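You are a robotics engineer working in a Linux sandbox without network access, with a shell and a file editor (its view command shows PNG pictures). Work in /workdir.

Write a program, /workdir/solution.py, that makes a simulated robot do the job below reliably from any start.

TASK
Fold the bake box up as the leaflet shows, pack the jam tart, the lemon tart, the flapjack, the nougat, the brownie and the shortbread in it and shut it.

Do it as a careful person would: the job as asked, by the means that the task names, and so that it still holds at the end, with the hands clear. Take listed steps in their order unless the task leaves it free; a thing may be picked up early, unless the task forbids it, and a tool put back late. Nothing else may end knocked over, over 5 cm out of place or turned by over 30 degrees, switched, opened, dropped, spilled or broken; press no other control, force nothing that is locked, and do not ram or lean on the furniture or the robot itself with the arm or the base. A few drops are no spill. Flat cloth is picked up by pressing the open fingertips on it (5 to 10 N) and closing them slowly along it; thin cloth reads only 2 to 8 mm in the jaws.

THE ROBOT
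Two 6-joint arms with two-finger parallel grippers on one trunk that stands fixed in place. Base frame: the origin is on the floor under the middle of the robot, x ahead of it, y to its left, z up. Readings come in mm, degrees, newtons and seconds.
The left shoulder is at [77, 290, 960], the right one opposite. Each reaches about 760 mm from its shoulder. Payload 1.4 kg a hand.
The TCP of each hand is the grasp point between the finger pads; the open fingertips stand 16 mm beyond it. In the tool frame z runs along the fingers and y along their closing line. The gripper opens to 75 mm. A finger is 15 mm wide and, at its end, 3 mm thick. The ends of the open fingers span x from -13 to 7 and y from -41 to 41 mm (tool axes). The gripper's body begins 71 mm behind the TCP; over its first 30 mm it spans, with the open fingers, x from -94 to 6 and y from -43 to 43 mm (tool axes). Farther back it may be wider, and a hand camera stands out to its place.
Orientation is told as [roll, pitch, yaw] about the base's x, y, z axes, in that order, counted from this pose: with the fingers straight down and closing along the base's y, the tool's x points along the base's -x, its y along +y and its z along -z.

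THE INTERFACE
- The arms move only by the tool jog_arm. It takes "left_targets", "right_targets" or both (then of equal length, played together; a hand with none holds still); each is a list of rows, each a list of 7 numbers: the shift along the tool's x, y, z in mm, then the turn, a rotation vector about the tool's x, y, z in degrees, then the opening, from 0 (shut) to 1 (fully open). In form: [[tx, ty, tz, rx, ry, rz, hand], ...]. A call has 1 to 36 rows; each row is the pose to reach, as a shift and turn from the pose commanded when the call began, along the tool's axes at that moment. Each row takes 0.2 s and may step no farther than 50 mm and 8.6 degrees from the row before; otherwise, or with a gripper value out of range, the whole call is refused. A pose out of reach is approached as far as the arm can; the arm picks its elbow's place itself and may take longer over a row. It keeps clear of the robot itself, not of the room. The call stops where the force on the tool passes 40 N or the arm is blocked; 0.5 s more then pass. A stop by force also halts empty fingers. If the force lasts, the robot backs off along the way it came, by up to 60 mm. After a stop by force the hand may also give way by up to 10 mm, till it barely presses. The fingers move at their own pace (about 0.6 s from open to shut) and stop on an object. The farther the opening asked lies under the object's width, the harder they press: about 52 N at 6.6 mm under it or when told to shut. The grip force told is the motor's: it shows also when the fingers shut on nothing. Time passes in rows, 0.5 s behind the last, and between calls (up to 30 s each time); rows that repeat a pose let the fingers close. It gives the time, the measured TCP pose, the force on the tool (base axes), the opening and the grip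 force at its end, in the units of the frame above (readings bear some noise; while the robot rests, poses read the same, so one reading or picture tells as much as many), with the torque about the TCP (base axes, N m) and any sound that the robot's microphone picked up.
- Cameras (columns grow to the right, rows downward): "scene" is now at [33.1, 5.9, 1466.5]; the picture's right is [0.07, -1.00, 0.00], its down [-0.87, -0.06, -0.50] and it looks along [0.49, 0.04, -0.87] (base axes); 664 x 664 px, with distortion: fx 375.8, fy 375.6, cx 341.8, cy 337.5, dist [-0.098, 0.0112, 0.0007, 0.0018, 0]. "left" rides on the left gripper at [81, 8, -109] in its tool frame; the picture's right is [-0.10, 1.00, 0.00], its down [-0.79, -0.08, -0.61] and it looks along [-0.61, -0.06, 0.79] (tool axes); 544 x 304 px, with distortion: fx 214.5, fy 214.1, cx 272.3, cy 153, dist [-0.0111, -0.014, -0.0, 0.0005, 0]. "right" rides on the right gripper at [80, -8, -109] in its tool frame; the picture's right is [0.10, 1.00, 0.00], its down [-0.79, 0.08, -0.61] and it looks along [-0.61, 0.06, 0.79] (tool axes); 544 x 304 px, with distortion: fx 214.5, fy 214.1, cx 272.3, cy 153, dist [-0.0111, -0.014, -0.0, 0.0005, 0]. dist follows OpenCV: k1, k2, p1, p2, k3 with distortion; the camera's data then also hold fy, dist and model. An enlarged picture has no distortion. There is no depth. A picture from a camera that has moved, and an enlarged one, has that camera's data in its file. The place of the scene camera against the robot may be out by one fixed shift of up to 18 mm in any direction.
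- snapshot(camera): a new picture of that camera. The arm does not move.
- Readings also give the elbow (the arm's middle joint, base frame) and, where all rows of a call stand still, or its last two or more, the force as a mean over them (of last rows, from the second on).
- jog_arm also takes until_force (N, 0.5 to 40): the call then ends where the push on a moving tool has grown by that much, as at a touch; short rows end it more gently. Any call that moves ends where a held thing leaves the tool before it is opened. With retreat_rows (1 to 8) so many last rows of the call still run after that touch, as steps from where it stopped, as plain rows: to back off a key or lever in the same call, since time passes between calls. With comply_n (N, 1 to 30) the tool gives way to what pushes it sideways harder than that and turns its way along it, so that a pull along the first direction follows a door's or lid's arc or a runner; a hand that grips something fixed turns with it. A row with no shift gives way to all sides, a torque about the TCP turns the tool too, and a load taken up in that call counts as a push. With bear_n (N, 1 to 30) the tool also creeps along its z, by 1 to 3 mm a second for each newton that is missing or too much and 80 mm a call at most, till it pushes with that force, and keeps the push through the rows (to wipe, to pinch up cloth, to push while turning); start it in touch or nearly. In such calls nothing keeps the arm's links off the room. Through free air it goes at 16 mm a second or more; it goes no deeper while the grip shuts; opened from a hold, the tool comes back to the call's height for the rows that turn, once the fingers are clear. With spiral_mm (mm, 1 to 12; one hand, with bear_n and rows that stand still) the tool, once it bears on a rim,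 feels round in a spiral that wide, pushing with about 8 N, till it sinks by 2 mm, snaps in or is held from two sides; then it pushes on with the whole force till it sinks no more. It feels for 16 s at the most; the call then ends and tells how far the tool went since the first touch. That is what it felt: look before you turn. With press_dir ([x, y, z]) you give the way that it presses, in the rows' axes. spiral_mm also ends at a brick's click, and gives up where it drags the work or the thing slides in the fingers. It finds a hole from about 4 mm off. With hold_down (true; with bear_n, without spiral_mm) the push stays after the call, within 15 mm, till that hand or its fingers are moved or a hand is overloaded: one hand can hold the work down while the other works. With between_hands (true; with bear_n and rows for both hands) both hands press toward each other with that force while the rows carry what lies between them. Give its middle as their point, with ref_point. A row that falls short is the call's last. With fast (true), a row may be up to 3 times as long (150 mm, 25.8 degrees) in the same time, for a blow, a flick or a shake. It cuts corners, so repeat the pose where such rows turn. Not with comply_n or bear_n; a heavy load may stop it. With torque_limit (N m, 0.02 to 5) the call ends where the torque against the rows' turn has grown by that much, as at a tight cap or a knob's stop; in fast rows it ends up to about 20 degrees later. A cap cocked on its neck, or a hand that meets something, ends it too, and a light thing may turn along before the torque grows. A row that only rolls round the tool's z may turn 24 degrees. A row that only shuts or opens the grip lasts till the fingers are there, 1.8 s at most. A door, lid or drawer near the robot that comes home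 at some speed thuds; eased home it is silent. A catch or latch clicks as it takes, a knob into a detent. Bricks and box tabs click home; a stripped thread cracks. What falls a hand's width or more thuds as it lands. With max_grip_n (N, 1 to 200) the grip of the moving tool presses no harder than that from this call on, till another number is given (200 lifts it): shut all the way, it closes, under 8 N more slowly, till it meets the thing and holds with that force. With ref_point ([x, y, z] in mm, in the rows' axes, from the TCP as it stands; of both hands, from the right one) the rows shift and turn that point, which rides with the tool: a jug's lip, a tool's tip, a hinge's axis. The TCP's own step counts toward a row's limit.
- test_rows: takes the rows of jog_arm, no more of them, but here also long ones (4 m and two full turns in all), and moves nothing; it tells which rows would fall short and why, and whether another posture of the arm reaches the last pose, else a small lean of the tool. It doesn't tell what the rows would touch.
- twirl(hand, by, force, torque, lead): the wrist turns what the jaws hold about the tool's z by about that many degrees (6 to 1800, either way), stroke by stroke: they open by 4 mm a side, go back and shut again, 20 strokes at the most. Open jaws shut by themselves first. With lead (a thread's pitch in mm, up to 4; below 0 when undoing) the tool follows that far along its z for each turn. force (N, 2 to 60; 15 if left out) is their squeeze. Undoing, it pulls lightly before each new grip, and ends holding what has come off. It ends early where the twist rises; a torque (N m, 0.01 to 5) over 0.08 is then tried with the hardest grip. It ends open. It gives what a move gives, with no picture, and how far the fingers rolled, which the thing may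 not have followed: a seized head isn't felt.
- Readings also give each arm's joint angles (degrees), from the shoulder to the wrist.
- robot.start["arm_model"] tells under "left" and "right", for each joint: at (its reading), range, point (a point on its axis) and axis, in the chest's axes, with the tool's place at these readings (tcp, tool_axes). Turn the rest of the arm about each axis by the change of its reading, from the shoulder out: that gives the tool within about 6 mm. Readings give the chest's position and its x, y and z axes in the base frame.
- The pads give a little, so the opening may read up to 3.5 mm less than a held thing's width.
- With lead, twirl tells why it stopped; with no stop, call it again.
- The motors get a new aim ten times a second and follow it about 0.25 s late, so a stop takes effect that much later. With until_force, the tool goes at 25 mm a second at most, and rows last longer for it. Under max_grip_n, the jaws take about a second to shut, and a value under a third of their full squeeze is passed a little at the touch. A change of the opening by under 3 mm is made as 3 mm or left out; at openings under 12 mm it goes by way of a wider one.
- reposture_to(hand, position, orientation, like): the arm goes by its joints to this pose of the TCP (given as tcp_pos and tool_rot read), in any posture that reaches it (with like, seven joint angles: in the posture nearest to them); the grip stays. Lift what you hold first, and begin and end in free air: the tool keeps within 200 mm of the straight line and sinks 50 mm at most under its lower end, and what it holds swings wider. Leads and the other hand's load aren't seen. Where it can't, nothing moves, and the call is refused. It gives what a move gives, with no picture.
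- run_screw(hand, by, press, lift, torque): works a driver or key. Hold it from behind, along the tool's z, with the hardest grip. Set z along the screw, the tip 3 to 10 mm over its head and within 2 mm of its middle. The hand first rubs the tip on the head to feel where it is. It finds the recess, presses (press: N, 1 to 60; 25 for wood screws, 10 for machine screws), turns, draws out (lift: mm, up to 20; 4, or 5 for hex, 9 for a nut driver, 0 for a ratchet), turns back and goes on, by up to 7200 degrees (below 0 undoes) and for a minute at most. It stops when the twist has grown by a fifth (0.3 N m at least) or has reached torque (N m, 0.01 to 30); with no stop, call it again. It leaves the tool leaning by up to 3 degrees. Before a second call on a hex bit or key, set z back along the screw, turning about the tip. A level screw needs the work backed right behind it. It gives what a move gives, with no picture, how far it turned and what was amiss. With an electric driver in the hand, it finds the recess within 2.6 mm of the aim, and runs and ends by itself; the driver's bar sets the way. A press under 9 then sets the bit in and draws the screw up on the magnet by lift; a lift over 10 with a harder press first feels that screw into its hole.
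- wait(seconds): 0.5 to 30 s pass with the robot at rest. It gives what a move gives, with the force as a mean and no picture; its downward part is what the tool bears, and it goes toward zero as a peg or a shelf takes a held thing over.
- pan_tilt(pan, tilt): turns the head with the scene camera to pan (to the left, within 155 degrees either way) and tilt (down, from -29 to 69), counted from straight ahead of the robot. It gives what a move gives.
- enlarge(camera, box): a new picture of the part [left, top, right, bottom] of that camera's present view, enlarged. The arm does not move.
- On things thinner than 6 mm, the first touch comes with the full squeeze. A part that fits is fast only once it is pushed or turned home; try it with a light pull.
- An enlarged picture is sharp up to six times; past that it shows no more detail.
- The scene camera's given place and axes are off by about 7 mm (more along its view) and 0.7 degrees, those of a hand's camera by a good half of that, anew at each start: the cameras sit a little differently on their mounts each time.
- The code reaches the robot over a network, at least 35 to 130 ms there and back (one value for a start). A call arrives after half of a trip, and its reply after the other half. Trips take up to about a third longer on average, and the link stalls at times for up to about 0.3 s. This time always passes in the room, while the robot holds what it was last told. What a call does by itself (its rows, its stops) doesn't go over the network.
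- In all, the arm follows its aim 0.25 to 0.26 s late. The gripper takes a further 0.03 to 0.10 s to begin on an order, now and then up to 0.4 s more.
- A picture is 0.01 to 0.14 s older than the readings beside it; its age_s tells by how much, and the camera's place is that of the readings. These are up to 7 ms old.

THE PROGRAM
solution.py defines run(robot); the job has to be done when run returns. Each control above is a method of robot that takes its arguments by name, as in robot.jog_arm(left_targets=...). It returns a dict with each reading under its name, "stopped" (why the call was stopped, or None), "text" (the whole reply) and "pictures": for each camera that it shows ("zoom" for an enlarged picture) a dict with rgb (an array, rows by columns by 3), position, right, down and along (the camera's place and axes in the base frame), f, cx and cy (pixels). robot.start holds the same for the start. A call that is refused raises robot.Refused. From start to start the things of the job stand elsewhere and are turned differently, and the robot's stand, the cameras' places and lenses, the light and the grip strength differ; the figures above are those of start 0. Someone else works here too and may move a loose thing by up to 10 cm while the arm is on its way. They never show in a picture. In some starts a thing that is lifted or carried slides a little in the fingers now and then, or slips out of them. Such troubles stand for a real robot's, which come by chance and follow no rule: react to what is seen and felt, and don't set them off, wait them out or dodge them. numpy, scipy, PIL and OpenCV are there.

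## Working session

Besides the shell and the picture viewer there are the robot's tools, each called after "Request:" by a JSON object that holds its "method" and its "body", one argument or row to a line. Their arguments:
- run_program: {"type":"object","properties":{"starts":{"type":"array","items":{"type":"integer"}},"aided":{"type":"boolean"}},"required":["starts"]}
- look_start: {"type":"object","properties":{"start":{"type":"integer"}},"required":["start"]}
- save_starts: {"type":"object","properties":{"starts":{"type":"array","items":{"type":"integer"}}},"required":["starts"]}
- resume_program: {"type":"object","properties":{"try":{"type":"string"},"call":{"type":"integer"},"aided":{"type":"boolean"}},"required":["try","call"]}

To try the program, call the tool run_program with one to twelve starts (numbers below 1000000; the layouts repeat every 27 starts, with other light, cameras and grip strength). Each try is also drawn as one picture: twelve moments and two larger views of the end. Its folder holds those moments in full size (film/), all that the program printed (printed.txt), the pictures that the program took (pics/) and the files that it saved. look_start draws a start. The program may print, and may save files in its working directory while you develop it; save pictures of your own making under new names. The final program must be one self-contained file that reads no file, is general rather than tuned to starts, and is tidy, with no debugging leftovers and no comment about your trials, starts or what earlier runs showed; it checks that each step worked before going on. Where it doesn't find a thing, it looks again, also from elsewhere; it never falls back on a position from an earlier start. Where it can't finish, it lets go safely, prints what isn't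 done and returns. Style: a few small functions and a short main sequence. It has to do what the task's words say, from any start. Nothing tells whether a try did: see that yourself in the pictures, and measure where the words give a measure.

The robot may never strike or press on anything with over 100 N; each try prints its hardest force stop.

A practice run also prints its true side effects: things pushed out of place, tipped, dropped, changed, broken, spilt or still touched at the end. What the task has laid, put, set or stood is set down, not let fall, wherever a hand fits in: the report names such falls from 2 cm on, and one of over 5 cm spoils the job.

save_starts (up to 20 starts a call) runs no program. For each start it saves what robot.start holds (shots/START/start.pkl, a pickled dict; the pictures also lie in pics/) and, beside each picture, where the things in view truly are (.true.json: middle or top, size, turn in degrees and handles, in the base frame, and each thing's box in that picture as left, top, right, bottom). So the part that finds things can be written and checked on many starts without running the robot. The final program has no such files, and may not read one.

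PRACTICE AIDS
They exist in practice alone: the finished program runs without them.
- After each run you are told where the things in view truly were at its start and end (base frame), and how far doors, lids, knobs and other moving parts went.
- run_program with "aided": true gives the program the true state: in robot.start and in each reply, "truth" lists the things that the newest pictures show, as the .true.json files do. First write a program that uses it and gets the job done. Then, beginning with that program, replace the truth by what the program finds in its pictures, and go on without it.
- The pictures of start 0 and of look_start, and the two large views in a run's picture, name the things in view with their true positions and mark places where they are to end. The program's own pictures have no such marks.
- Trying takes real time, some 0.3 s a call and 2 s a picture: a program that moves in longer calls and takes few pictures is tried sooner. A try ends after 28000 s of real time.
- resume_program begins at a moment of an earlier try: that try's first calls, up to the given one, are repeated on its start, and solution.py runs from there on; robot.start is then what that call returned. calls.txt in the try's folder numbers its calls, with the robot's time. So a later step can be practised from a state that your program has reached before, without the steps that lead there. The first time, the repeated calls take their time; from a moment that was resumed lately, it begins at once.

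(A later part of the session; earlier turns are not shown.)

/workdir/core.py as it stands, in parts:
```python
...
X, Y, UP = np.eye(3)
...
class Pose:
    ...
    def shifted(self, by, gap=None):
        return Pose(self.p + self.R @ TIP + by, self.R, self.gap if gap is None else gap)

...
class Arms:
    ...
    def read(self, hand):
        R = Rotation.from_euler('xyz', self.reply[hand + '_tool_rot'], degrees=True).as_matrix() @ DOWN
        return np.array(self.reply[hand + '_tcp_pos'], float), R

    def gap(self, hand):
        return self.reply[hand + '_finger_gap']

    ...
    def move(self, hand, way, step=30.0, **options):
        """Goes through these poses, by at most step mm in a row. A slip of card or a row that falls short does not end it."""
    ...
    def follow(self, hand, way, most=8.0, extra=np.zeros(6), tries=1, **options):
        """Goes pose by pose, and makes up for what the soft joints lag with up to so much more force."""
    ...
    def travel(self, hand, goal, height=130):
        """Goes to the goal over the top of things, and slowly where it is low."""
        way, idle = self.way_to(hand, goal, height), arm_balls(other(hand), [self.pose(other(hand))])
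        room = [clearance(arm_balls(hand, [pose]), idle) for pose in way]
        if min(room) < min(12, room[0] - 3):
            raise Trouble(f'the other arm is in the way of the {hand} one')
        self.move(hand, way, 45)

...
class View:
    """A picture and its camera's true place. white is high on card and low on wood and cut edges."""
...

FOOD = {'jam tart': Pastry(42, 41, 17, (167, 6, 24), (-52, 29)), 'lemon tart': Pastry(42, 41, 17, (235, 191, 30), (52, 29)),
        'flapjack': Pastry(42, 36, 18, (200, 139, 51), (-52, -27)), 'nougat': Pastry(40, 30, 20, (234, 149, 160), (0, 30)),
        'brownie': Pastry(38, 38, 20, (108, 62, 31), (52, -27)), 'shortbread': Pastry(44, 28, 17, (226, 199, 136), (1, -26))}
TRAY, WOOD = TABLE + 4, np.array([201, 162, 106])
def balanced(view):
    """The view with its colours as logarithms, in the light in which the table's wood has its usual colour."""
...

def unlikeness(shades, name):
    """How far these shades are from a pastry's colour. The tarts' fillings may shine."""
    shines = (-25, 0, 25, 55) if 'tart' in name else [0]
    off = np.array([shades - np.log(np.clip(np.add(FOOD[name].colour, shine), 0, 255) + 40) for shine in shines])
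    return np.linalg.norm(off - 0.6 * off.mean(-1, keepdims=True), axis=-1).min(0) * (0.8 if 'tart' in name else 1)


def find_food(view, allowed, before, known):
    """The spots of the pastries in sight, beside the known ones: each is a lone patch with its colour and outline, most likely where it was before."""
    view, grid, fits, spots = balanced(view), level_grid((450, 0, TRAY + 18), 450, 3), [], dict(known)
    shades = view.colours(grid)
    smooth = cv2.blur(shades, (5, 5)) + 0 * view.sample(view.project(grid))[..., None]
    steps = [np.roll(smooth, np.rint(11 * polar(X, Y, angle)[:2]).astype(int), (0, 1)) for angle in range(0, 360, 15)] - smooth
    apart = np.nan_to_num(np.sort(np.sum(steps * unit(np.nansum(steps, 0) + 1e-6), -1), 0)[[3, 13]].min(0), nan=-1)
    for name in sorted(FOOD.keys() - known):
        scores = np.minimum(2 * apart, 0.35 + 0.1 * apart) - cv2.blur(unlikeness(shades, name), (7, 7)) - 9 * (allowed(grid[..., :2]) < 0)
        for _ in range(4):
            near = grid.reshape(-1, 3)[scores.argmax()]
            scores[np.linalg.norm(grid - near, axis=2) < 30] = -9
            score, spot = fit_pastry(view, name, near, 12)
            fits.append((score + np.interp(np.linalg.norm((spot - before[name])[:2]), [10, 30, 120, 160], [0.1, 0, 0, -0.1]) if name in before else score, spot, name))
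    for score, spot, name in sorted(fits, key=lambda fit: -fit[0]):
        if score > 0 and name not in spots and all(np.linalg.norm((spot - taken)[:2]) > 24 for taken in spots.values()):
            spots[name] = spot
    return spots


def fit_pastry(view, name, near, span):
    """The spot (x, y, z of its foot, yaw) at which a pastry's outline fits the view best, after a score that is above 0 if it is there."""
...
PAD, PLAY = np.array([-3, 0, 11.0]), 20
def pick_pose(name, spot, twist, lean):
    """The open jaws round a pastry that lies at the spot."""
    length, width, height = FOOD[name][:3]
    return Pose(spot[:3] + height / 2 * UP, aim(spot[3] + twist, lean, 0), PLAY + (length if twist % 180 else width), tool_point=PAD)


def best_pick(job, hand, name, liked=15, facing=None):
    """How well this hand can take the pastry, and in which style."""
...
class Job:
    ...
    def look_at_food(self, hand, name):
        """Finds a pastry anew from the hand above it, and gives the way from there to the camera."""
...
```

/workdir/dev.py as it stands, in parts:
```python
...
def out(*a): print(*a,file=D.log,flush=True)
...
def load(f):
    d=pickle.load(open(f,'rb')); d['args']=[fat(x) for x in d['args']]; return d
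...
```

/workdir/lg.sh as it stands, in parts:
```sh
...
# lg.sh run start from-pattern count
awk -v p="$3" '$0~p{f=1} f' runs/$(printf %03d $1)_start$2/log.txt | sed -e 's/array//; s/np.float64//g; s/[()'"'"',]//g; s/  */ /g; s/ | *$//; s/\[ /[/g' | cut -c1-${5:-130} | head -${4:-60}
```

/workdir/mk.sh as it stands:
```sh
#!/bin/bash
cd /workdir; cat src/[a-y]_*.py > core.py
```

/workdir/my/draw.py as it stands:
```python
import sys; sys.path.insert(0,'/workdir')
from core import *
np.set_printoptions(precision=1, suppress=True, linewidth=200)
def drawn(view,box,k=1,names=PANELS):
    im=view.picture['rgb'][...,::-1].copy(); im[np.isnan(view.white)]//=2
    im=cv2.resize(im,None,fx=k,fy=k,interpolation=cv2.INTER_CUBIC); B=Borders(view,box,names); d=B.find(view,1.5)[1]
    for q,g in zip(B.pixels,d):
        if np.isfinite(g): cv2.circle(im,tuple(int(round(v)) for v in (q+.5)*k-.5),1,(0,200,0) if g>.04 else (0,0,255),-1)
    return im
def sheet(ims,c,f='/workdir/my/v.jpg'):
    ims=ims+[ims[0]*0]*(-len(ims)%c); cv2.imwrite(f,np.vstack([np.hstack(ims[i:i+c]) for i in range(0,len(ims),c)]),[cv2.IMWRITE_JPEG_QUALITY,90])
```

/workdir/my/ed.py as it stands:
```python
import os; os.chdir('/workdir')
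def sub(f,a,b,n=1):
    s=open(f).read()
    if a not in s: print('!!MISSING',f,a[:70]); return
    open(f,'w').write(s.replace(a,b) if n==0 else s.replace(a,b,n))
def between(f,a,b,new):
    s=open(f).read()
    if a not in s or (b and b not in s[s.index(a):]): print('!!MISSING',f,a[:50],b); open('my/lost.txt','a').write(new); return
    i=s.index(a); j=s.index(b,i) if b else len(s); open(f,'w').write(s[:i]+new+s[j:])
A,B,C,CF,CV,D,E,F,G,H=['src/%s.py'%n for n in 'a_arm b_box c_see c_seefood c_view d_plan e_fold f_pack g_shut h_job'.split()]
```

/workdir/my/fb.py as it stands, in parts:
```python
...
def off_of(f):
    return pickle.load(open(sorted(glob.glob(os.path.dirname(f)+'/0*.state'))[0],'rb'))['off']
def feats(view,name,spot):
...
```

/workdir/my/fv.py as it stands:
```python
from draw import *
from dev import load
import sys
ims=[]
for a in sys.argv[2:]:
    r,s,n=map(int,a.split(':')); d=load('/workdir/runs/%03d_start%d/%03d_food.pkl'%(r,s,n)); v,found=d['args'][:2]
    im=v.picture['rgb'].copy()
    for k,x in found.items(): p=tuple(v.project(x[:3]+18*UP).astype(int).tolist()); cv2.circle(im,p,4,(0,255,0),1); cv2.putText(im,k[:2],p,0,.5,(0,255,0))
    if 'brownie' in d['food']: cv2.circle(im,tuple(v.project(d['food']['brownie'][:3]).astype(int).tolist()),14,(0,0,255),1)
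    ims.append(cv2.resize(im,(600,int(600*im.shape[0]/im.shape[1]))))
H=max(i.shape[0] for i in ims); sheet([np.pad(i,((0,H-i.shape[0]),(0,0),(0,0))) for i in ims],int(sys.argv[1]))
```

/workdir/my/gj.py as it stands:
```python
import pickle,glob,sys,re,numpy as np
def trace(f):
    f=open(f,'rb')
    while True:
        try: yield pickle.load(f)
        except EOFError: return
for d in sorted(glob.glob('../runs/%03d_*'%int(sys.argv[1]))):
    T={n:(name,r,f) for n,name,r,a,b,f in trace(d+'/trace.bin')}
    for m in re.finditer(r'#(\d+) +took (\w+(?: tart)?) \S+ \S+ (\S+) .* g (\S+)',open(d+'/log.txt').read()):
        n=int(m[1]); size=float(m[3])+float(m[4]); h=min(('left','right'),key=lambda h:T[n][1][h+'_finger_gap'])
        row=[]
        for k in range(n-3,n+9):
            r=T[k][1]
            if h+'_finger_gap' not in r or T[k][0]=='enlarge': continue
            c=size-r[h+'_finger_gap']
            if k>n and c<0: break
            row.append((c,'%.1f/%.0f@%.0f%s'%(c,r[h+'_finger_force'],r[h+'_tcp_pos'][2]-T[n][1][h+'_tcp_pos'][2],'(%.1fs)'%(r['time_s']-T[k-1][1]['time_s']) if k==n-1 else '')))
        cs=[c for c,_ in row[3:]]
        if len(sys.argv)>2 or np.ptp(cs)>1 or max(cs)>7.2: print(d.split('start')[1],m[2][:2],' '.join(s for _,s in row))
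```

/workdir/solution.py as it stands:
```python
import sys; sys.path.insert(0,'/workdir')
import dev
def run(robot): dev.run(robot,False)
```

```bash
cd /workdir/my && cat > fb2.py <<'E'
import pickle,numpy as np
np.set_printoptions(precision=2,suppress=True,linewidth=200)
R=pickle.load(open('fb.pkl','rb'))
P=lambda x,q:np.percentile(x,q) if len(x) else '-'
for name in sorted({r['name'] for r in R}):
    rs=[r for r in R if r['name']==name]
    T=[r for r in rs if r['dist'][name]<14 and not r['inbox']]; B=[r for r in rs if r['dist'][name]<14 and r['inbox']]
    F=[r for r in rs if r['dist'][name]>24 and not r['spot_in']]
    print(name,'pics',len({r['f'] for r in rs if not r['inbox']}),'with true',len({r['f'] for r in T}),'| inbox',len({r['f'] for r in rs if r['inbox']}),len({r['f'] for r in B}), 'ranks',np.bincount([r['rank'] for r in T]))
    for tag,fn in (('score',lambda r:r['score']),('s0',lambda r:r['s0']),('u.3',lambda r:-r['feats'][2]),('u.38',lambda r:-r['feats'][4]),('p.3',lambda r:-r['feats'][3]),('std',lambda r:-r['feats'][9])):
        print('   %-6s true'%tag,P([fn(r) for r in T],[0,5,50]),'box',P([fn(r) for r in B],[5,50]),'false',P([fn(r) for r in F if min(r['dist'].values())>20],[95,99,100]),'other',P([fn(r) for r in F if min(r['dist'].values())<20],[100]))
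E
python3 fb2.py
```

```text
brownie pics 173 with true 158 | inbox 52 40 ranks [135  18   4   2]
   score  true [0.   0.1  0.28] box [0.19 0.34] false [0.08 0.13 0.15] other [-0.13]
   s0     true [0.14 0.18 0.25] box [0.16 0.23] false [0.23 0.25 0.29] other [0.16]
   u.3    true [-0.24 -0.22 -0.15] box [-0.24 -0.16] false [-0.17 -0.16 -0.14] other [-0.34]
   u.38   true [-0.23 -0.21 -0.14] box [-0.24 -0.17] false [-0.18 -0.16 -0.14] other [-0.34]
   p.3    true [-0.27 -0.25 -0.17] box [-0.26 -0.18] false [-0.19 -0.17 -0.15] other [-0.36]
   std    true [-0.18 -0.08 -0.06] box [-0.1  -0.06] false [-0.1  -0.07 -0.02] other [-0.65]
flapjack pics 115 with true 114 | inbox 110 86 ranks [105   7   4   3]
   score  true [0.11 0.15 0.28] box [0.2  0.34] false [0.   0.05 0.1 ] other [0.17]
   s0     true [0.03 0.1  0.25] box [0.11 0.22] false [0.18 0.21 0.23] other [0.21]
   u.3    true [-0.3  -0.27 -0.18] box [-0.32 -0.2 ] false [-0.19 -0.17 -0.14] other [-0.19]
   u.38   true [-0.31 -0.27 -0.18] box [-0.32 -0.2 ] false [-0.2  -0.17 -0.15] other [-0.24]
   p.3    true [-0.51 -0.38 -0.21] box [-0.35 -0.22] false [-0.22 -0.19 -0.17] other [-0.21]
   std    true [-0.51 -0.26 -0.06] box [-0.11 -0.07] false [-0.09 -0.07 -0.06] other [-0.05]
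jam tart pics 58 with true 57 | inbox 167 167 ranks [57]
   score  true [0.25 0.3  0.39] box [0.12 0.31] false [-0.27 -0.2  -0.17] other [-0.02]
   s0     true [0.36 0.36 0.38] box [0.11 0.28] false [-0.02 -0.    0.02] other [0.1]
   u.3    true [-0.11 -0.1  -0.07] box [-0.36 -0.18] false [-0.45 -0.45 -0.42] other [-0.36]
   u.38   true [-0.16 -0.15 -0.12] box [-0.35 -0.22] false [-0.45 -0.45 -0.43] other [-0.36]
   p.3    true [-0.21 -0.16 -0.08] box [-0.67 -0.25] false [-0.46 -0.45 -0.45] other [-0.37]
   std    true [-0.18 -0.14 -0.08] box [-1.03 -0.59] false [-0.07 -0.06 -0.03] other [-0.02]
lemon tart pics 88 with true 83 | inbox 137 137 ranks [82  0  1]
   score  true [0.11 0.26 0.36] box [0.31 0.47] false [-0.08 -0.03 -0.01] other [0.31]
   s0     true [0.12 0.35 0.39] box [0.26 0.38] false [0.12 0.14 0.15] other [0.32]
   u.3    true [-0.28 -0.15 -0.1 ] box [-0.22 -0.09] false [-0.26 -0.26 -0.25] other [-0.13]
   u.38   true [-0.27 -0.14 -0.1 ] box [-0.23 -0.13] false [-0.27 -0.26 -0.25] other [-0.13]
   p.3    true [-0.29 -0.17 -0.11] box [-0.38 -0.12] false [-0.28 -0.27 -0.26] other [-0.14]
   std    true [-0.2  -0.17 -0.09] box [-0.65 -0.2 ] false [-0.06 -0.04 -0.03] other [-0.03]
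nougat pics 143 with true 140 | inbox 82 64 ranks [140   1]
   score  true [0.11 0.33 0.43] box [0.26 0.35] false [0.04 0.1  0.13] other [0.29]
   s0     true [0.2  0.3  0.38] box [0.12 0.23] false [0.17 0.2  0.25] other [0.24]
   u.3    true [-0.25 -0.17 -0.07] box [-0.17 -0.09] false [-0.22 -0.21 -0.2 ] other [-0.24]
   u.38   true [-0.26 -0.17 -0.07] box [-0.17 -0.09] false [-0.23 -0.21 -0.2 ] other [-0.24]
   p.3    true [-0.65 -0.17 -0.08] box [-0.26 -0.1 ] false [-0.23 -0.21 -0.21] other [-0.25]
   std    true [-0.83 -0.04 -0.03] box [-0.12 -0.03] false [-0.01 -0.01 -0.  ] other [-0.03]
shortbread pics 208 with true 204 | inbox 17 16 ranks [202   2   1   3]
   score  true [0.08 0.36 0.47] box [0.31 0.42] false [0.22 0.28 0.37] other [0.13]
   s0     true [0.14 0.34 0.4 ] box [0.26 0.35] false [0.32 0.34 0.42] other [0.17]
   u.3    true [-0.19 -0.1  -0.05] box [-0.19 -0.08] false [-0.05 -0.05 -0.04] other [-0.31]
   u.38   true [-0.28 -0.1  -0.05] box [-0.23 -0.08] false [-0.05 -0.05 -0.04] other [-0.3]
   p.3    true [-0.21 -0.12 -0.07] box [-0.34 -0.1 ] false [-0.06 -0.05 -0.05] other [-0.32]
   std    true [-0.63 -0.06 -0.04] box [-0.28 -0.04] false [-0.05 -0.04 -0.03] other [-0.02]
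```

```bash
cd /workdir/my && cat > fb3.py <<'E'
import pickle,numpy as np,sys
sys.path.insert(0,'..'); from core import *
np.set_printoptions(precision=2,suppress=True,linewidth=200)
R=pickle.load(open('fb.pkl','rb'))
def co(rs): 
    c=np.array([r['feats'][6:9] for r in rs]); return np.c_[c.mean(1),c[:,0]-c[:,1],c[:,1]-c[:,2]]
for name in FOOD:
    rs=[r for r in R if r['name']==name]; m=np.log(np.add(FOOD[name].colour,40))
    T=[r for r in rs if r['dist'][name]<14 and not r['inbox']]; B=[r for r in rs if r['dist'][name]<14 and r['inbox']]
    F=[r for r in rs if min(r['dist'].values())>20 and not r['spot_in'] and r['score']>0]
    print(name,'model',np.r_[m.mean(),m[0]-m[1],m[1]-m[2]],'median rgb',np.exp(np.median([r['feats'][6:9] for r in T],0))-40)
    for tag,x in (('true',T),('box',B),('false',F)):
        if x: print('  ',tag,len(x),*np.percentile(co(x),[2,50,98],axis=0).T)
rs=[r for r in R if r['name']=='brownie']
F=sorted([r for r in rs if min(r['dist'].values())>20 and not r['spot_in'] and r['score']>0.05],key=lambda r:-r['score'])
print([(r['f'][14:-9],round(r['score'],2),round(min(r['dist'].values()))) for r in F[:25]])
for name in FOOD:
  print(name,'missing',[f[14:-9] for f in sorted({r['f'] for r in R if r['name']==name and not r['inbox']}-{r['f'] for r in R if r['name']==name and r['dist'][name]<14})])
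E
python3 fb3.py | sed 's/np.float64//g'
```

```text
jam tart model [ 4.44  1.5  -0.33] median rgb [159.17   2.99  18.8 ]
   true 57 [4.33 4.38 4.43] [1.46 1.53 1.6 ] [-0.4  -0.33 -0.23]
   box 168 [4.22 4.55 5.21] [0.51 1.15 1.42] [-0.27 -0.06  0.13]
lemon tart model [5.1  0.17 1.19] median rgb [243.29 199.97   8.33]
   true 83 [4.94 5.01 5.05] [0.15 0.17 0.18] [1.41 1.61 1.7 ]
   box 137 [4.71 4.99 5.44] [0.11 0.17 0.26] [0.6  1.32 1.55]
flapjack model [5.06 0.29 0.68] median rgb [186.6  128.48  31.84]
   true 119 [4.83 4.94 5.04] [0.26 0.29 0.31] [0.68 0.85 1.01]
   box 86 [4.75 4.92 4.99] [0.28 0.3  0.31] [0.72 0.85 0.99]
   false 33 [4.8  4.87 5.09] [0.18 0.2  0.21] [0.42 0.59 0.64]
nougat model [ 5.38  0.37 -0.06] median rgb [235.78 140.74 168.12]
   true 141 [5.28 5.39 5.49] [0.39 0.42 0.45] [-0.28 -0.13 -0.06]
   box 64 [5.07 5.34 5.45] [0.31 0.43 0.58] [-0.25 -0.12 -0.06]
   false 61 [5.16 5.33 5.52] [0.01 0.15 0.17] [-0.03  0.22  0.32]
brownie model [4.63 0.37 0.36] median rgb [95.45 52.81 16.6 ]
   true 159 [4.39 4.49 4.6 ] [0.36 0.38 0.41] [0.39 0.49 0.61]
   box 40 [4.33 4.46 4.56] [0.35 0.38 0.4 ] [0.35 0.48 0.56]
   false 205 [4.4  4.63 4.84] [0.14 0.2  0.23] [0.24 0.52 0.66]
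shortbread model [5.41 0.11 0.31] median rgb [232.75 199.26 131.86]
   true 208 [5.27 5.41 5.51] [0.12 0.13 0.15] [0.27 0.33 0.36]
   box 16 [5.17 5.35 5.44] [0.12 0.14 0.17] [0.29 0.35 0.44]
   false 506 [5.13 5.34 5.49] [0.13 0.16 0.19] [0.2  0.27 0.37]
[('073_start77/085', (0.15), 465), ('073_start77/081', (0.14), 331), ('073_start77/081', (0.14), 66), ('079_start153/049', (0.14), 39), ('073_start77/069', (0.13), 122), ('073_start83/049', (0.13), 424), ('071_start85/065', (0.13), 150), ('073_start77/075', (0.13), 122), ('073_start77/062', (0.12), 486), ('071_start37/062', (0.12), 417), ('079_start145/063', (0.12), 78), ('073_start77/085', (0.12), 66), ('079_start145/066', (0.11), 78), ('071_start85/065', (0.11), 78), ('079_start142/057', (0.11), 136), ('071_start81/058', (0.11), 135), ('071_start38/074', (0.1), 128), ('071_start81/062', (0.1), 133), ('076_start107/047', (0.1), 35), ('076_start127/073', (0.1), 74), ('073_start77/075', (0.1), 138), ('079_start147/048', (0.1), 39), ('073_start77/085', (0.1), 133), ('076_start86/072', (0.09), 140), ('076_start86/072', (0.09), 74)]
jam tart missing ['079_start160/003']
lemon tart missing ['073_start52/056', '079_start151/003', '079_start160/003', '079_start160/057', '079_start160/060']
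flapjack missing ['079_start153/043']
nougat missing ['073_start47/003', '076_start47/050', '076_start47/056']
brownie missing ['076_start47/050', '076_start47/056', '079_start139/003', '079_start139/045', '079_start139/048', '079_start139/051', '079_start139/054', '079_start139/057', '079_start139/061', '079_start139/064', '079_start139/067', '079_start147/048', '079_start147/051', '079_start147/055', '079_start147/058']
shortbread missing ['079_start151/055', '079_start151/058', '079_start151/061', '079_start151/064']
```

```bash
cd /workdir/my && cat > fh.py <<'E'
from fb import *
def one(f):
    d=load(f)
    if isinstance(d['args'][2],dict): return []
    view,found,was=d['args']; off=off_of(f); (name,spot),=found.items(); v=View(view.picture); v.eye,v.axes=view.eye,view.axes; view=balanced(v)
    score, spot = fit_pastry(view, name, fit_pastry(view, name, was, 39)[1], 9)
    fake=was+[38,38,0,0]; s2,p2=fit_pastry(view,name,fake,12)
    return [dict(f=f,name=name,score=sc,spot=sp,fake=k,dist={n:np.linalg.norm(sp[:2]-x[:2]-off[:2]) for n,x in d['food'].items()},feats=feats(view,name,sp),err=np.r_[sp[:2]-d['food'][name][:2]-off[:2],(sp[3]-d['food'][name][3]+45)%90-45]) for k,(sc,sp) in enumerate(((score,spot),(s2,p2)))]
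if __name__=='__main__':
    fs=sorted(f for r in (71,73,76,79) for f in glob.glob('/workdir/runs/%03d_*/*_food.pkl'%r))
    R=sum(Pool(2).map(one,[f for f in fs if os.path.getsize(f)<7e5]),[]); pickle.dump(R,open('fh.pkl','wb'))
    np.set_printoptions(precision=2)
    def co(rs): 
        c=np.array([r['feats'][6:9] for r in rs]); return np.c_[c.mean(1),c[:,0]-c[:,1],c[:,1]-c[:,2],[r['score'] for r in rs]]
    for name in FOOD:
        rs=[r for r in R if r['name']==name]
        T=[r for r in rs if r['dist'][name]<16 and not r['fake']]; F=[r for r in rs if r['dist'][name]>30]
        print(name,len(T),*np.percentile(co(T),[0,3,50,97],axis=0).T,'err',np.percentile([r['dist'][name] for r in T],[50,95]),'false',np.percentile([r['score'] for r in F],[50,95,100]),[(r['f'][14:-9],round(r['dist'][name]),float(round(r['score'],2))) for r in rs if not r['fake'] and r['dist'][name]>16])
E
time python3 fh.py
```

```text
jam tart 33 [4.28 4.28 4.35 4.47] [0.7  1.22 1.45 1.54] [-0.37 -0.35 -0.28 -0.09] [0.11 0.24 0.34 0.45] err [ 7.52 13.13] false [-0.47 -0.39 -0.38] [('071_start38/071', 20, 0.29), ('071_start53/054', 18, 0.23), ('073_start52/058', 22, 0.43), ('076_start107/043', 18, 0.21), ('076_start107/048', 17, 0.23), ('076_start107/053', 18, 0.25), ('079_start156/056', 17, 0.23), ('079_start160/059', 24, 0.27)]
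lemon tart 36 [4.76 4.81 4.99 5.15] [0.13 0.14 0.18 0.22] [0.67 0.81 1.33 1.61] [0.05 0.11 0.33 0.42] err [ 7.59 13.84] false [-0.41 -0.14  0.06] [('071_start37/056', 95, -0.58), ('071_start38/073', 21, 0.28), ('073_start52/061', 19, 0.36), ('076_start38/052', 56, -0.46), ('076_start47/055', 19, 0.42), ('079_start143/048', 80, -0.52), ('079_start156/059', 19, 0.47), ('079_start160/062', 22, 0.38)]
flapjack 40 [4.74 4.77 4.91 5.02] [0.24 0.27 0.3  0.33] [0.59 0.64 0.75 0.89] [0.12 0.16 0.3  0.47] err [ 6.19 11.85] false [-0.46 -0.15 -0.13] [('071_start53/058', 51, -0.55), ('076_start90/057', 107, -0.57)]
nougat 39 [5.03 5.15 5.25 5.39] [0.35 0.38 0.41 0.44] [-0.17 -0.14 -0.    0.08] [-0.03  0.02  0.24  0.58] err [ 7.17 12.47] false [-0.24 -0.14 -0.01] [('073_start52/067', 20, 0.36), ('076_start127/066', 86, -0.21), ('076_start47/061', 21, 0.43)]
brownie 40 [4.26 4.37 4.5  4.59] [0.33 0.34 0.36 0.41] [0.31 0.31 0.4  0.47] [0.09 0.1  0.34 0.46] err [ 7.2  12.24] false [-0.34 -0.03  0.01] [('079_start139/059', 89, -0.12), ('079_start139/062', 91, -0.13), ('079_start139/065', 91, -0.13), ('079_start139/068', 92, -0.15), ('079_start142/070', 233, -0.03), ('079_start142/073', 229, 0.0), ('079_start142/076', 227, 0.01), ('079_start147/064', 214, -0.01), ('079_start147/067', 197, -0.27), ('079_start147/070', 195, -0.25)]
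shortbread 39 [5.1  5.12 5.24 5.37] [0.12 0.13 0.16 0.18] [0.31 0.32 0.39 0.43] [0.05 0.06 0.25 0.52] err [ 6.16 13.58] false [-0.08  0.07  0.12] [('076_start47/067', 19, 0.47)]
real	0m36.973s
user	1m8.778s
sys	0m1.658s
```

```bash
cd /workdir && PYTHONPATH=my python3 - <<'E'
from ed import *
sub(CF,"(167, 6, 24)","(159, 4, 20)"); sub(CF,"(235, 191, 30)","(231, 189, 13)"); sub(CF,"(200, 139, 51)","(182, 125, 34)")
sub(CF,"(234, 149, 160)","(226, 136, 148)"); sub(CF,"(108, 62, 31)","(94, 52, 19)"); sub(CF,"(226, 199, 136)","(219, 186, 120)")
s=open(CF).read(); a=s.index('def unlikeness'); b=s.index('def find_food')
s=s[:a]+'''def unlikeness(shades, name):
    """How far these shades are from a pastry's colour; red against green tells most. The tarts' fillings may shine."""
    tones, offs = np.array([[0.23, 1, 0], [0.23, -1, 1], [0.23, 0, -1]]), []
    for shine in (-10, 0, 25, 55) if 'tart' in name else [0]:
        own = np.log(np.clip(np.add(FOOD[name].colour, shine), 0, 255) + 40) @ tones
        offs.append(np.linalg.norm((shades @ tones - own) / ([1, 0.13, 1.1] + np.abs(own) * [0, 1.1, 1.1]), axis=-1))
    return np.min(offs, 0)


'''+s[b:]
s=s.replace("[:2]) > 24 for taken","[:2]) > 28 for taken")
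open(CF,'w').write(s)
E
./mk.sh; cd my; python3 fh.py | cut -c1-330; timeout 500 python3 fb.py; python3 fb2.py | grep -v -E "u.38|p.3|std"; python3 fb3.py | tail -6
```

```text
jam tart 33 [4.27 4.28 4.35 4.44] [1.24 1.3  1.46 1.54] [-0.37 -0.35 -0.29 -0.11] [0.19 0.27 0.35 0.44] err [ 7.61 12.71] false [-0.86 -0.75 -0.73] [('071_start38/071', 20, 0.33), ('071_start53/054', 18, 0.16), ('073_start52/058', 22, 0.37), ('076_start107/043', 18, 0.16), ('076_start107/048', 17, 0.18), ('076_start107/053', 18,
lemon tart 36 [4.76 4.81 4.99 5.15] [0.13 0.14 0.18 0.22] [0.67 0.81 1.33 1.61] [-0.11  0.05  0.29  0.42] err [ 7.59 13.84] false [-0.43 -0.28 -0.24] [('071_start37/056', 95, -0.58), ('071_start38/073', 21, 0.3), ('073_start52/061', 19, 0.39), ('076_start38/052', 56, -0.49), ('076_start47/055', 19, 0.45), ('079_start143/048', 80
flapjack 40 [4.72 4.75 4.91 5.02] [0.26 0.28 0.3  0.33] [0.65 0.65 0.75 0.89] [0.21 0.22 0.39 0.5 ] err [ 5.91 12.52] false [-0.47 -0.18 -0.11] [('071_start53/058', 67, -0.56), ('076_start90/057', 108, -0.67)]
nougat 40 [5.03 5.15 5.25 5.39] [0.35 0.38 0.41 0.44] [-0.17 -0.14 -0.    0.08] [0.01 0.07 0.26 0.56] err [ 7.7  13.93] false [-0.64 -0.44 -0.43] [('076_start127/066', 87, -0.72), ('076_start47/061', 21, 0.45)]
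brownie 40 [4.26 4.37 4.5  4.58] [0.34 0.34 0.36 0.41] [0.31 0.32 0.4  0.47] [0.16 0.17 0.42 0.5 ] err [ 6.71 12.35] false [-0.56 -0.26 -0.17] [('079_start139/059', 83, -0.29), ('079_start139/062', 91, -0.34), ('079_start139/065', 91, -0.35), ('079_start139/068', 85, -0.3), ('079_start142/070', 228, -0.24), ('079_start142/073', 
shortbread 39 [5.1  5.12 5.24 5.37] [0.12 0.13 0.16 0.18] [0.31 0.32 0.39 0.43] [0.04 0.05 0.29 0.55] err [ 6.15 13.58] false [-0.14  0.03  0.06] [('076_start47/067', 19, 0.5)]
503 347
brownie pics 173 with true 173 | inbox 52 52 ranks [173   6   1]
   score  true [0.07 0.21 0.38] box [0.22 0.41] false [-0.07 -0.02  0.04] other [0.03]
   s0     true [0.04 0.22 0.32] box [0.07 0.3 ] false [0.12 0.15 0.2 ] other [0.16]
   u.3    true [-0.19 -0.12 -0.07] box [-0.17 -0.08] false [-0.3  -0.28 -0.23] other [-0.32]
flapjack pics 115 with true 114 | inbox 110 110 ranks [114   0   1]
   score  true [0.29 0.34 0.41] box [0.29 0.48] false [-0.02  0.01  0.05] other [0.23]
   s0     true [0.06 0.32 0.37] box [0.23 0.34] false [0.16 0.18 0.21] other [0.24]
   u.3    true [-0.17 -0.11 -0.06] box [-0.2  -0.07] false [-0.22 -0.19 -0.17] other [-0.16]
jam tart pics 58 with true 57 | inbox 167 167 ranks [57]
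   score  true [0.24 0.29 0.37] box [0.   0.27] false [-0.65 -0.6  -0.56] other [-0.18]
   s0     true [0.34 0.35 0.39] box [-0.    0.24] false [-0.32 -0.3  -0.29] other [-0.02]
   u.3    true [-0.13 -0.11 -0.08] box [-0.43 -0.21] false [-0.76 -0.62 -0.53] other [-0.5]
lemon tart pics 88 with true 83 | inbox 137 132 ranks [82  0  0  1]
   score  true [-0.05  0.31  0.4 ] box [0.28 0.46] false [-0.17 -0.11 -0.05] other [-0.02]
   s0     true [-0.02  0.38  0.42] box [0.26 0.37] false [0.05 0.09 0.1 ] other [0.13]
   u.3    true [-0.41 -0.1  -0.06] box [-0.22 -0.1 ] false [-0.35 -0.35 -0.33] other [-0.34]
nougat pics 143 with true 140 | inbox 82 82 ranks [140]
   score  true [0.18 0.31 0.4 ] box [0.14 0.32] false [-0.34 -0.27 -0.24] other [-0.12]
   s0     true [0.2  0.26 0.36] box [-0.16  0.14] false [-0.11 -0.07 -0.06] other [-0.09]
   u.3    true [-0.23 -0.2  -0.09] box [-0.25 -0.1 ] false [-0.52 -0.51 -0.51] other [-0.57]
shortbread pics 208 with true 198 | inbox 17 16 ranks [198   0   1   1]
   score  true [0.05 0.38 0.46] box [0.34 0.45] false [0.18 0.23 0.37] other -
   s0     true [0.14 0.34 0.39] box [0.3  0.36] false [0.28 0.31 0.39] other -
   u.3    true [-0.2  -0.13 -0.06] box [-0.17 -0.06] false [-0.1  -0.09 -0.07] other -
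jam tart missing ['079_start160/003']
lemon tart missing ['073_start52/056', '079_start151/003', '079_start160/003', '079_start160/057', '079_start160/060']
flapjack missing ['079_start153/043']
nougat missing ['073_start47/003', '076_start47/050', '076_start47/056']
brownie missing []
shortbread missing ['073_start47/003', '076_start47/050', '076_start47/056', '079_start151/003', '079_start151/052', '079_start151/055', '079_start151/058', '079_start151/061', '079_start151/064', '079_start151/067']
```

```bash
cd /workdir/my && sed -i "s/im=v.picture\['rgb'\].copy()/im=v.picture['rgb'][...,::-1].copy(); im[np.isnan(v.white)]\/\/=2/; s/if 'brownie' in d\['food'\]: cv2.circle(im,tuple(v.project(d\['food'\]\['brownie'\]/for k in d['food']: cv2.circle(im,tuple(v.project(d['food'][k]/; s/600/450/g" fv.py && python3 fv.py 3 79:160:3 79:160:57 79:151:3 79:151:64 76:47:50 79:153:43; grep -h -E "food(3|43|50|57|64) " ../runs/079_start{160,151,153}/log.txt ../runs/076_start47/log.txt | cut -c1-200
```

```text
 93 #48   food3 sh[10  0  2] no[12  2  0] le[16  3  0] ja[16 -1  0] br[ 9 -1 89] fl[13 -1  3] |   
1763 #725   food57 sh[10  0  2] no[12  2  0] ja[13 -1  0] le[16  1  0] br[ 9 -2 -1] fl[13 -1  3] |   
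1861 #777   food64 no[12  2  1] sh[11 -1  3] br[  9  -2 -90] fl[12 -1  4] |   
 92 #48   food3 sh[9 3 0] no[9 2 3] ja[13  0  0] le[14  2  0] fl[9 2 1] br[  6   3 -88] |   
1660 #699   food57 le[5 2 0] |   
1766 #758   food64 sh[19  1  0] br[  6   2 -88] no[3 0 2] |   
 91 #48   food3 br[ 10   2 -87] sh[11 -2  1] le[11 -2  0] no[10 -2  4] fl[18  2  2] ja[5 0 0] |   
1368 #583   food43 le[11 -2  0] ja[5 0 0] br[ 10   2 -87] fl[18  0  2] no[ 9 -2  4] sh[10 -1  1] |   
1464 #635   food50 br[ 10   2 -87] no[ 9 -1  4] fl[18  0  2] sh[11 -2  1] |   
 93 #48   food3 sh[15  1  3] no[15 -1  1] ja[ 9 -2  0] le[8 1 0] br[  4   1 -90] fl[ 5 -1 -1] |   
1605 #671   food50 sh[4 1 3] no[16  1  1] ja[ 4 -2  0] le[9 1 0] fl[ 3  0 -1] |   
1700 #723   food57 sh[4 1 3] no[16  1  1] fl[ 5  0 -1] br[  2  -1 -87] |   
1775 #768   food64 br[  5 -10  88] |   
```

View /workdir/my/v.jpg

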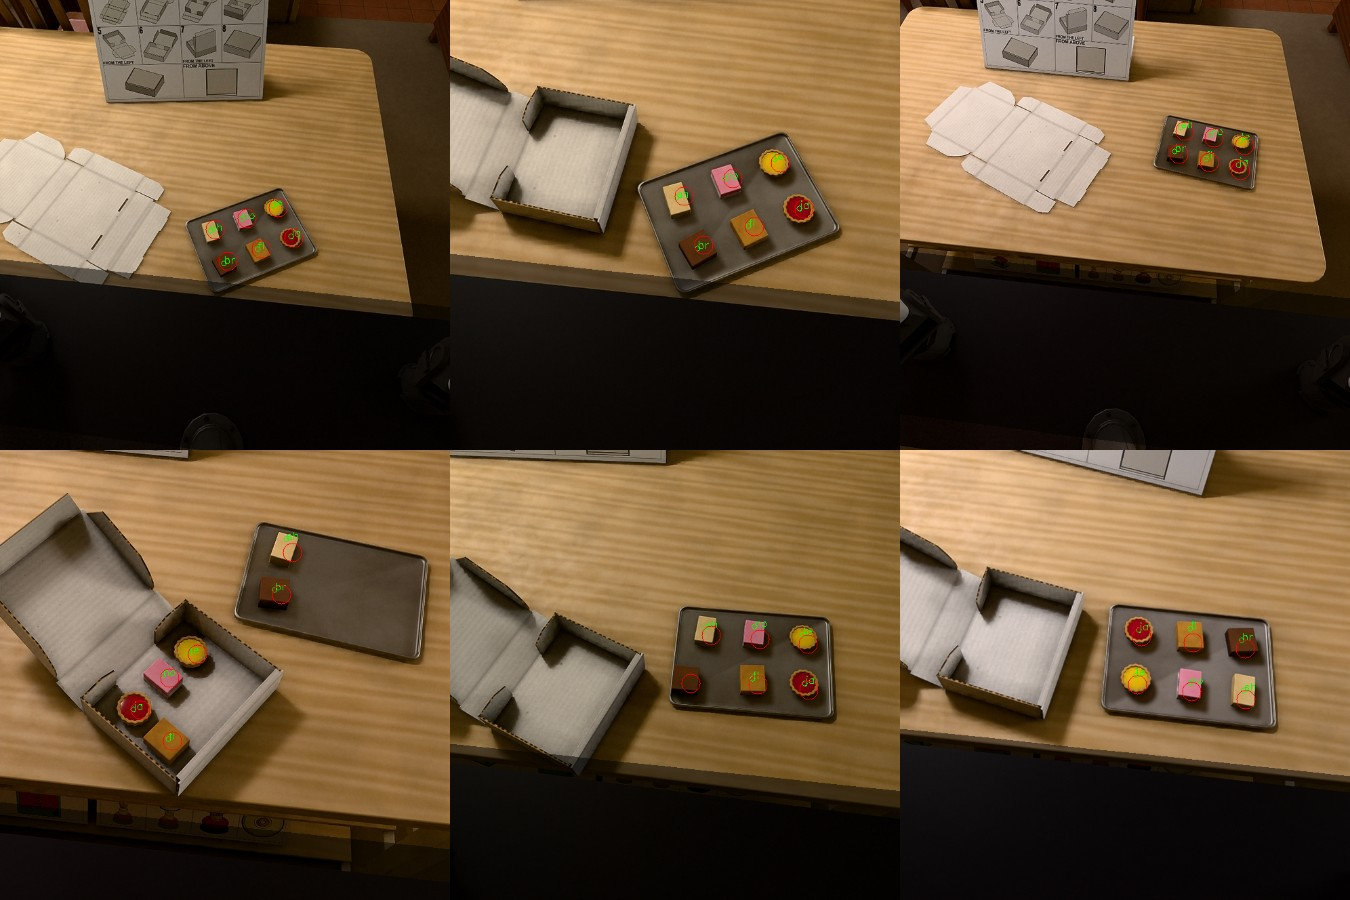

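```bash
cd /workdir/my && ls -d src_v*; for v in src_v7 src_v8 src_v9 src_v10; do echo "== $v"; grep -A9 "felt %" $v/f_pack.py | grep -v note | cut -c1-150; done; python3 gj.py 79 all | cut -c1-130 | awk '{print $1,$2,$4,$5,$6,$7,$NF}' | column -c 200
```

```text
src_v1
src_v10
src_v2
src_v3
src_v4
src_v5
src_v6
src_v7
src_v8
src_v9
== src_v7
    arms.follow(hand, [pose, pose.shifted(0 * UP, 0)], 3, lag, max_grip_n=4)
    arms.wait(2)
    if not 12 < arms.gap(hand) < pose.gap - 12:
        raise Trouble(f'the {name} is not in the fingers')
    return pose.shifted(0 * UP, 0), lean


def set_down(arms, hand, pose):
== src_v8
    arms.follow(hand, [pose, pose.shifted(0 * UP, 0)], 3, lag, max_grip_n=4)
    arms.wait(2)
    if not 12 < arms.gap(hand) < pose.gap - 12:
        raise Trouble(f'the {name} is not in the fingers')
    return pose.shifted(0 * UP, 0), lean


def set_down(arms, hand, pose):
== src_v9
    arms.follow(hand, [pose, pose.shifted(0 * UP, 0)], 3, lag, max_grip_n=4)
    arms.wait(2)
    if not 12 < arms.gap(hand) < pose.gap - 12:
        raise Trouble(f'the {name} is not in the fingers')
    return pose.shifted(0 * UP, 0), lean


def set_down(arms, hand, pose):
== src_v10
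    pose = pose.shifted(higher * sight / max(sight[2], 0.35) - 1.5 * UP)
    grip = pose.shifted(0 * UP, pose.gap - PLAY - 4.5)
    arms.follow(hand, [pose, pose.shifted(0 * UP), grip], 3, lag, max_grip_n=3)
    arms.wait(2)
    if arms.gap(hand) > grip.gap + 12:
        raise Trouble(f'the fingers do not close on the {name}')
    return grip.shifted(0 * UP), style[1]
bash: column: command not found
```

```bash
cd /workdir/my && for r in 79 76; do echo run $r; python3 gj.py $r all | sed 's/@-\?[0-9]*//g' | awk '{s=$1; if(s!=p) printf "\n%s:",s; p=s; printf " %s %s %s %s|",$2,$5,$6,$(NF-1)}'; echo; done; python3 gj.py 76
```

```text
run 79

135: ja 3.8/1(1.9s) 3.8/2 3.8/2| le 3.9/2(1.1s) 3.9/2 3.9/2| fl 3.4/2(1.1s) 3.4/2 3.4/4| no 0.7/2(1.0s) 2.4/11 5.5/6| br 5.5/6(1.3s) 5.5/6 5.5/6| sh 4.7/4(1.6s) 4.7/4 4.7/4|
136: ja 5.8/6(1.2s) 6.2/4 6.2/4| le 6.2/5(1.6s) 6.2/5 6.2/5| fl 5.5/4(1.0s) 5.2/4 5.2/4| no 4.2/3(1.2s) 4.2/3 4.2/4| br 4.7/5(1.3s) 4.7/4 4.7/4| sh 4.6/4(1.6s) 4.6/3 4.6/4|
139: ja 4.1/9(1.0s) 5.5/4 5.5/4| le 4.6/2(0.8s) 4.6/2 4.6/2| fl 5.3/4(1.5s) 5.3/4 5.3/4| no 4.0/16(1.7s) 6.4/5 6.4/6|
141: ja 6.0/5(1.0s) 6.0/4 6.0/4| le 4.2/3(1.0s) 4.2/2 4.2/3| fl 2.8/2(1.0s) 2.8/2 2.8/2| no 3.0/2(1.0s) 3.0/2 3.0/2| br 5.5/5(1.3s) 5.5/6 5.5/5| sh 2.8/2(1.0s) 2.8/1 2.8/2|
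142: ja 4.2/2(1.0s) 4.2/2 4.2/2| le 4.2/2(1.3s) 4.2/3 4.2/3| fl 5.2/4(1.3s) 5.2/4 5.2/4| no 4.2/3(1.1s) 4.2/4 4.2/3| br 3.4/3(0.9s) 3.4/2 3.4/3| br 38.0/19(2.9s) 38.0/19 38.0/19| br 38.0/44(2.7s) 38.0/44 38.0/44| br 38.0/36(2.8s) 38.0/36 38.0/36|
143: ja 3.6/1(0.8s) 3.6/2 3.6/2| le 3.4/2(1.0s) 3.4/3 26.0/0| le 2.7/2(1.0s) 2.7/2 2.7/1| fl 4.8/5(1.0s) 5.0/4 5.0/4| no 2.6/2(1.0s) 2.6/2 2.6/3| br 3.2/3(1.0s) 3.2/3 3.2/2| sh 4.7/4(1.5s) 4.7/4 4.7/4|
145: ja 3.9/1(1.2s) 8.0/6 8.0/6| le 6.9/6(1.6s) 6.9/5 6.9/5| fl 5.3/3(1.3s) 5.3/3 5.3/3| no 5.3/8(1.1s) 6.0/5 6.0/5| br 3.6/2(1.2s) 3.6/2 3.6/2| sh 8.4/8(1.9s) 12.2/16 12.5/6|
147: ja 5.2/4(1.0s) 5.3/4 5.3/4| le 3.4/3(0.8s) 3.4/2 3.4/2| fl 2.9/2(0.9s) 2.9/2 2.9/3| no 2.6/2(1.0s) 2.6/2 2.6/2| br 0.6/2(0.8s) 0.6/3 0.6/2| br 38.0/0(2.8s) 38.0/0 38.0/0|
151: ja 5.6/8(1.0s) 6.4/4 6.4/4| le 5.0/3(1.3s) 5.0/3 5.0/2| fl 6.0/4(1.5s) 6.0/4 6.0/4| no 4.0/2(1.1s) 4.0/3 4.0/2| br 3.2/2(0.7s) 3.2/2 3.2/2| sh 6.0/20(1.7s) 7.0/6 7.0/7|
153: ja 3.9/2(1.0s) 3.5/2 3.5/2| le 6.5/7(1.4s) 6.9/5 6.9/5| fl 5.4/5(0.9s) 5.4/5 5.4/4| no 4.9/6(0.9s) 5.2/4 5.2/4| br 3.2/3(1.2s) 3.2/3 3.2/3| sh 4.8/3(1.0s) 4.8/3 4.8/4|
156: ja 6.7/5(1.7s) 6.7/6 6.7/6| le 6.0/5(1.0s) 6.0/4 6.0/4| fl 3.1/2(1.0s) 3.1/2 3.1/2| no 4.4/4(1.5s) 4.4/5 4.4/5| br 4.2/4(1.1s) 4.2/4 4.2/4| sh 5.1/4(1.5s) 5.1/4 5.1/4|
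160: ja 5.2/5(1.0s) 5.6/3 5.6/3| le 4.2/9(1.1s) 5.4/3 5.4/3| fl 3.8/3(1.8s) 3.8/2 3.8/2| no 3.6/2(0.8s) 3.6/2 3.6/3| br 3.2/2(0.9s) 3.2/2 3.2/2| sh 3.6/3(0.9s) 3.6/2 3.6/2|
run 76

104: ja 6.0/6(1.5s) 6.1/6 6.1/5| le 6.6/6(1.0s) 7.1/4 7.1/4| fl 2.5/2(1.1s) 2.5/2 2.5/2| no 3.5/4(1.3s) 3.5/4 14.0/0| no 6.9/20(1.3s) 8.4/7 8.3/7| br 5.0/5(1.0s) 5.0/5 6.1/6| sh 4.1/5(1.3s) 4.1/5 4.1/5|
107: ja 6.5/6(1.0s) 6.8/4 6.8/3| ja 6.2/4(1.0s) 6.2/3 9.4/6| ja 4.6/2(1.2s) 4.6/2 4.6/1| le 4.9/6(0.9s) 5.5/3 5.5/3| fl 5.2/4(1.1s) 5.2/4 5.2/4| no 4.8/5(1.5s) 4.8/5 4.8/5| br 3.4/2(1.2s) 3.4/2 3.4/3| sh 4.6/7(1.3s) 4.6/7 4.6/7|
127: ja 4.6/6(1.1s) 5.2/3 5.2/3| le 4.6/3(1.5s) 4.6/3 4.6/4| fl 5.2/4(1.2s) 5.2/5 5.2/4| no 4.6/6(1.0s) 4.8/5 4.8/6| br 6.3/6(1.6s) 6.3/6 6.3/6| sh 4.2/5(1.5s) 4.2/5 4.2/5|
132: ja 5.3/5(1.3s) 5.3/4 5.3/4| le 4.8/3(1.5s) 4.8/3 4.9/3| fl 4.6/6(1.0s) 4.8/5 4.8/5| no 4.9/4(1.5s) 4.9/4 4.9/4| br 3.4/3(1.0s) 3.4/2 3.4/3| sh 5.0/6(1.0s) 5.4/5 5.4/4|
38: ja 3.5/2(1.3s) 3.5/3 3.5/3| le 4.7/5(1.0s) 5.1/4 5.1/4| fl 5.0/4(1.0s) 5.0/5 20.1/0| fl 4.5/6(0.8s) 4.9/4 4.9/4| no 3.9/4(1.2s) 3.9/4 4.0/4| br 4.7/4(1.5s) 4.7/3 4.7/4| sh 2.6/2(1.1s) 2.6/2 2.6/2|
47: ja 3.6/3(1.2s) 3.6/3 3.6/3| le 5.3/4(1.3s) 5.3/4 5.3/5| fl 5.0/6(1.6s) 5.0/6 5.0/6| no 4.4/7(1.0s) 4.4/7 4.4/6| br 4.5/5(1.5s) 4.5/5 4.5/4| sh 3.2/4(1.1s) 3.2/5 3.2/4|
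57: ja 4.0/11(1.0s) 5.4/5 5.4/4| le 4.6/5(1.2s) 4.4/5 4.6/5| fl 3.0/3(1.0s) 3.0/3 3.0/3| no 2.4/2(1.0s) 2.4/2 2.4/3| br 4.8/5(1.0s) 4.8/5 4.8/6| sh 2.4/2(1.0s) 2.4/2 12.0/0| sh 6.8/14(1.5s) 5.2/6 5.2/6|
59: ja 4.6/11(1.0s) 6.1/5 6.1/5| le 4.3/3(0.8s) 4.3/3 4.3/3| fl 5.8/6(1.0s) 5.8/5 5.8/5| no 4.1/4(1.1s) 4.1/4 4.1/4| br 3.4/2(1.0s) 3.4/2 3.4/2| sh 6.2/5(1.0s) 6.6/4 6.6/4|
86: ja 5.5/7(1.0s) 6.0/5 6.0/4| le 7.7/2(1.6s) 7.3/6 7.3/6| fl 5.9/6(1.0s) 5.9/6 5.9/6| no 4.2/4(1.3s) 4.2/4 4.2/4| br 6.7/7(1.6s) 6.7/7 9.9/12| sh 9.1/12(2.0s) 9.3/7 9.1/7|
90: ja 3.4/2(0.8s) 3.4/2 3.4/3| le 4.7/4(1.7s) 4.7/3 4.7/3| fl 4.3/3(1.1s) 4.3/3 4.3/4| no 4.4/4(1.3s) 4.4/5 4.4/5| br 5.0/5(1.5s) 5.0/5 5.0/4| sh 4.5/5(1.2s) 4.5/4 4.5/5|
96: ja 5.2/7(1.0s) 6.0/6 6.0/5| le 2.5/2(1.0s) 2.5/2 2.5/2| fl 2.8/2(1.6s) 2.8/2 2.8/3| no 4.5/7(1.3s) 4.5/7 4.5/7| br 4.8/5(1.5s) 4.8/5 4.8/5| sh 3.5/4(1.2s) 3.5/5 3.5/5|
104 le 0.0/0@1 0.0/0@0 6.6/6@-0(1.0s) 7.1/4@0 7.1/4@59 7.1/3@53 7.1/4@21 7.3/4@3
104 fl -1.1/0@2 -1.1/0@0 2.5/2@0(1.1s) 2.5/2@0 2.5/2@56 2.5/2@52 2.5/2@21 6.0/11@-1
104 no 0.0/0@1 0.0/1@0 3.5/4@0(1.3s) 3.5/4@0 30.0/11@62 30.0/11@61 14.0/0@61 14.0/0@61
104 no 0.7/1@1 0.7/1@0 6.9/20@-0(1.3s) 8.4/7@0 8.3/7@56 8.3/7@50 8.3/7@23 8.3/7@2
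104 br -2.0/0@-1 -2.0/0@1 5.0/5@-0(1.0s) 5.0/5@0 6.1/6@55 6.1/6@56 6.1/6@19 6.1/6@6
107 ja -0.9/0@-3 -0.9/0@-1 6.2/4@2(1.0s) 6.2/3@0 6.2/3@50 6.2/3@47 9.4/6@51 9.4/6@52 9.4/6@52 9.4/6@23 9.4/7@0
107 ja -1.8/0@4 -1.8/0@-0 4.6/2@0(1.2s) 4.6/2@0 4.6/2@60 4.6/1@58 4.6/3@55 4.6/1@18 5.8/1@-5
38 fl -2.0/0@-0 -2.0/0@-0 5.0/4@0(1.0s) 5.0/5@0 20.1/0@62 36.0/30@60 20.1/0@59 20.1/0@59
47 no -2.0/0@1 -2.0/0@-0 4.4/7@0(1.0s) 4.4/7@0 4.4/6@52 4.4/6@48 4.4/6@16 7.3/16@-5
57 sh -0.2/0@0 -0.2/0@0 2.4/2@0(1.0s) 2.4/2@0 28.0/37@58 28.0/37@58 12.0/0@59 12.0/0@59
86 le -0.1/0@-1 -0.1/0@-0 7.7/2@0(1.6s) 7.3/6@0 7.3/6@58 7.3/5@51 7.3/6@25 7.2/6@5
86 br -2.1/0@2 -2.1/0@0 6.7/7@0(1.6s) 6.7/7@0 6.7/6@56 6.7/6@50 6.7/6@25 9.9/12@3 0.3/0@58
86 sh 0.0/0@4 0.0/0@-0 9.1/12@1(2.0s) 9.3/7@0 9.3/7@56 9.3/7@53 9.3/7@27 9.1/7@6 0.1/0@63
```

```bash
cd /workdir && cat > my/exp_grip.py <<'E'
import sys; sys.path.insert(0,'/workdir')
import dev,core
from core import *
def trial(job,name):
    arms=job.arms; hand='right'; lean=15
    above = pick_pose(name, job.food[name], *best_pick(job, hand, name, lean)[1]).shifted(50 * UP, 75)
    arms.travel(hand, above)
    sight = job.look_at_food(hand, name)
    style = best_pick(job, hand, name, lean, above.R)[1]
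    pose = pick_pose(name, job.food[name], *style)
    lag = arms.follow(hand, [pose.shifted(35 * UP), pose.shifted(22 * UP)], 3)
    arms.follow(hand, [pose.shifted(-11 * UP)], 3, lag)
    higher = np.clip(arms.pose(hand).p[2] - pose.p[2] + 5, -6, 14)
    pose = pose.shifted(higher * sight / max(sight[2], 0.35) - 1.5 * UP); size=pose.gap-PLAY
    s=lambda: '%.1f/%.0f'%(size-arms.gap(hand),arms.reply[hand+'_finger_force'])
    arms.follow(hand,[pose],3,lag); rows=[]
    for i in range(7):
        r=[]
        arms.follow(hand,[pose.shifted(0*UP,size+3+i)],3,lag,max_grip_n=200); r.append('%.1f'%(size+3+i-arms.gap(hand)))
        arms.follow(hand,[pose.shifted(0*UP,size-4.5)],3,lag); r.append(s())
        arms.follow(hand,[pose.shifted(25*UP,size-4.5)],3,lag); r.append(s())
        arms.follow(hand,[pose.shifted(-3*UP,size-4.5)],3,lag); r.append(s())
        rows.append(' '.join(r))
    dev.out(name[:2],' | '.join(rows))
    arms.move(hand,[pose,pose,pose.shifted(60*UP)],10)
def steps(job):
    yield get_ready,
    for n in ('shortbread','brownie','jam tart'): yield trial,n
def run(robot): dev.run(robot,False,steps)
E
cp my/exp_grip.py solution.py
```

```text
(no output)
```

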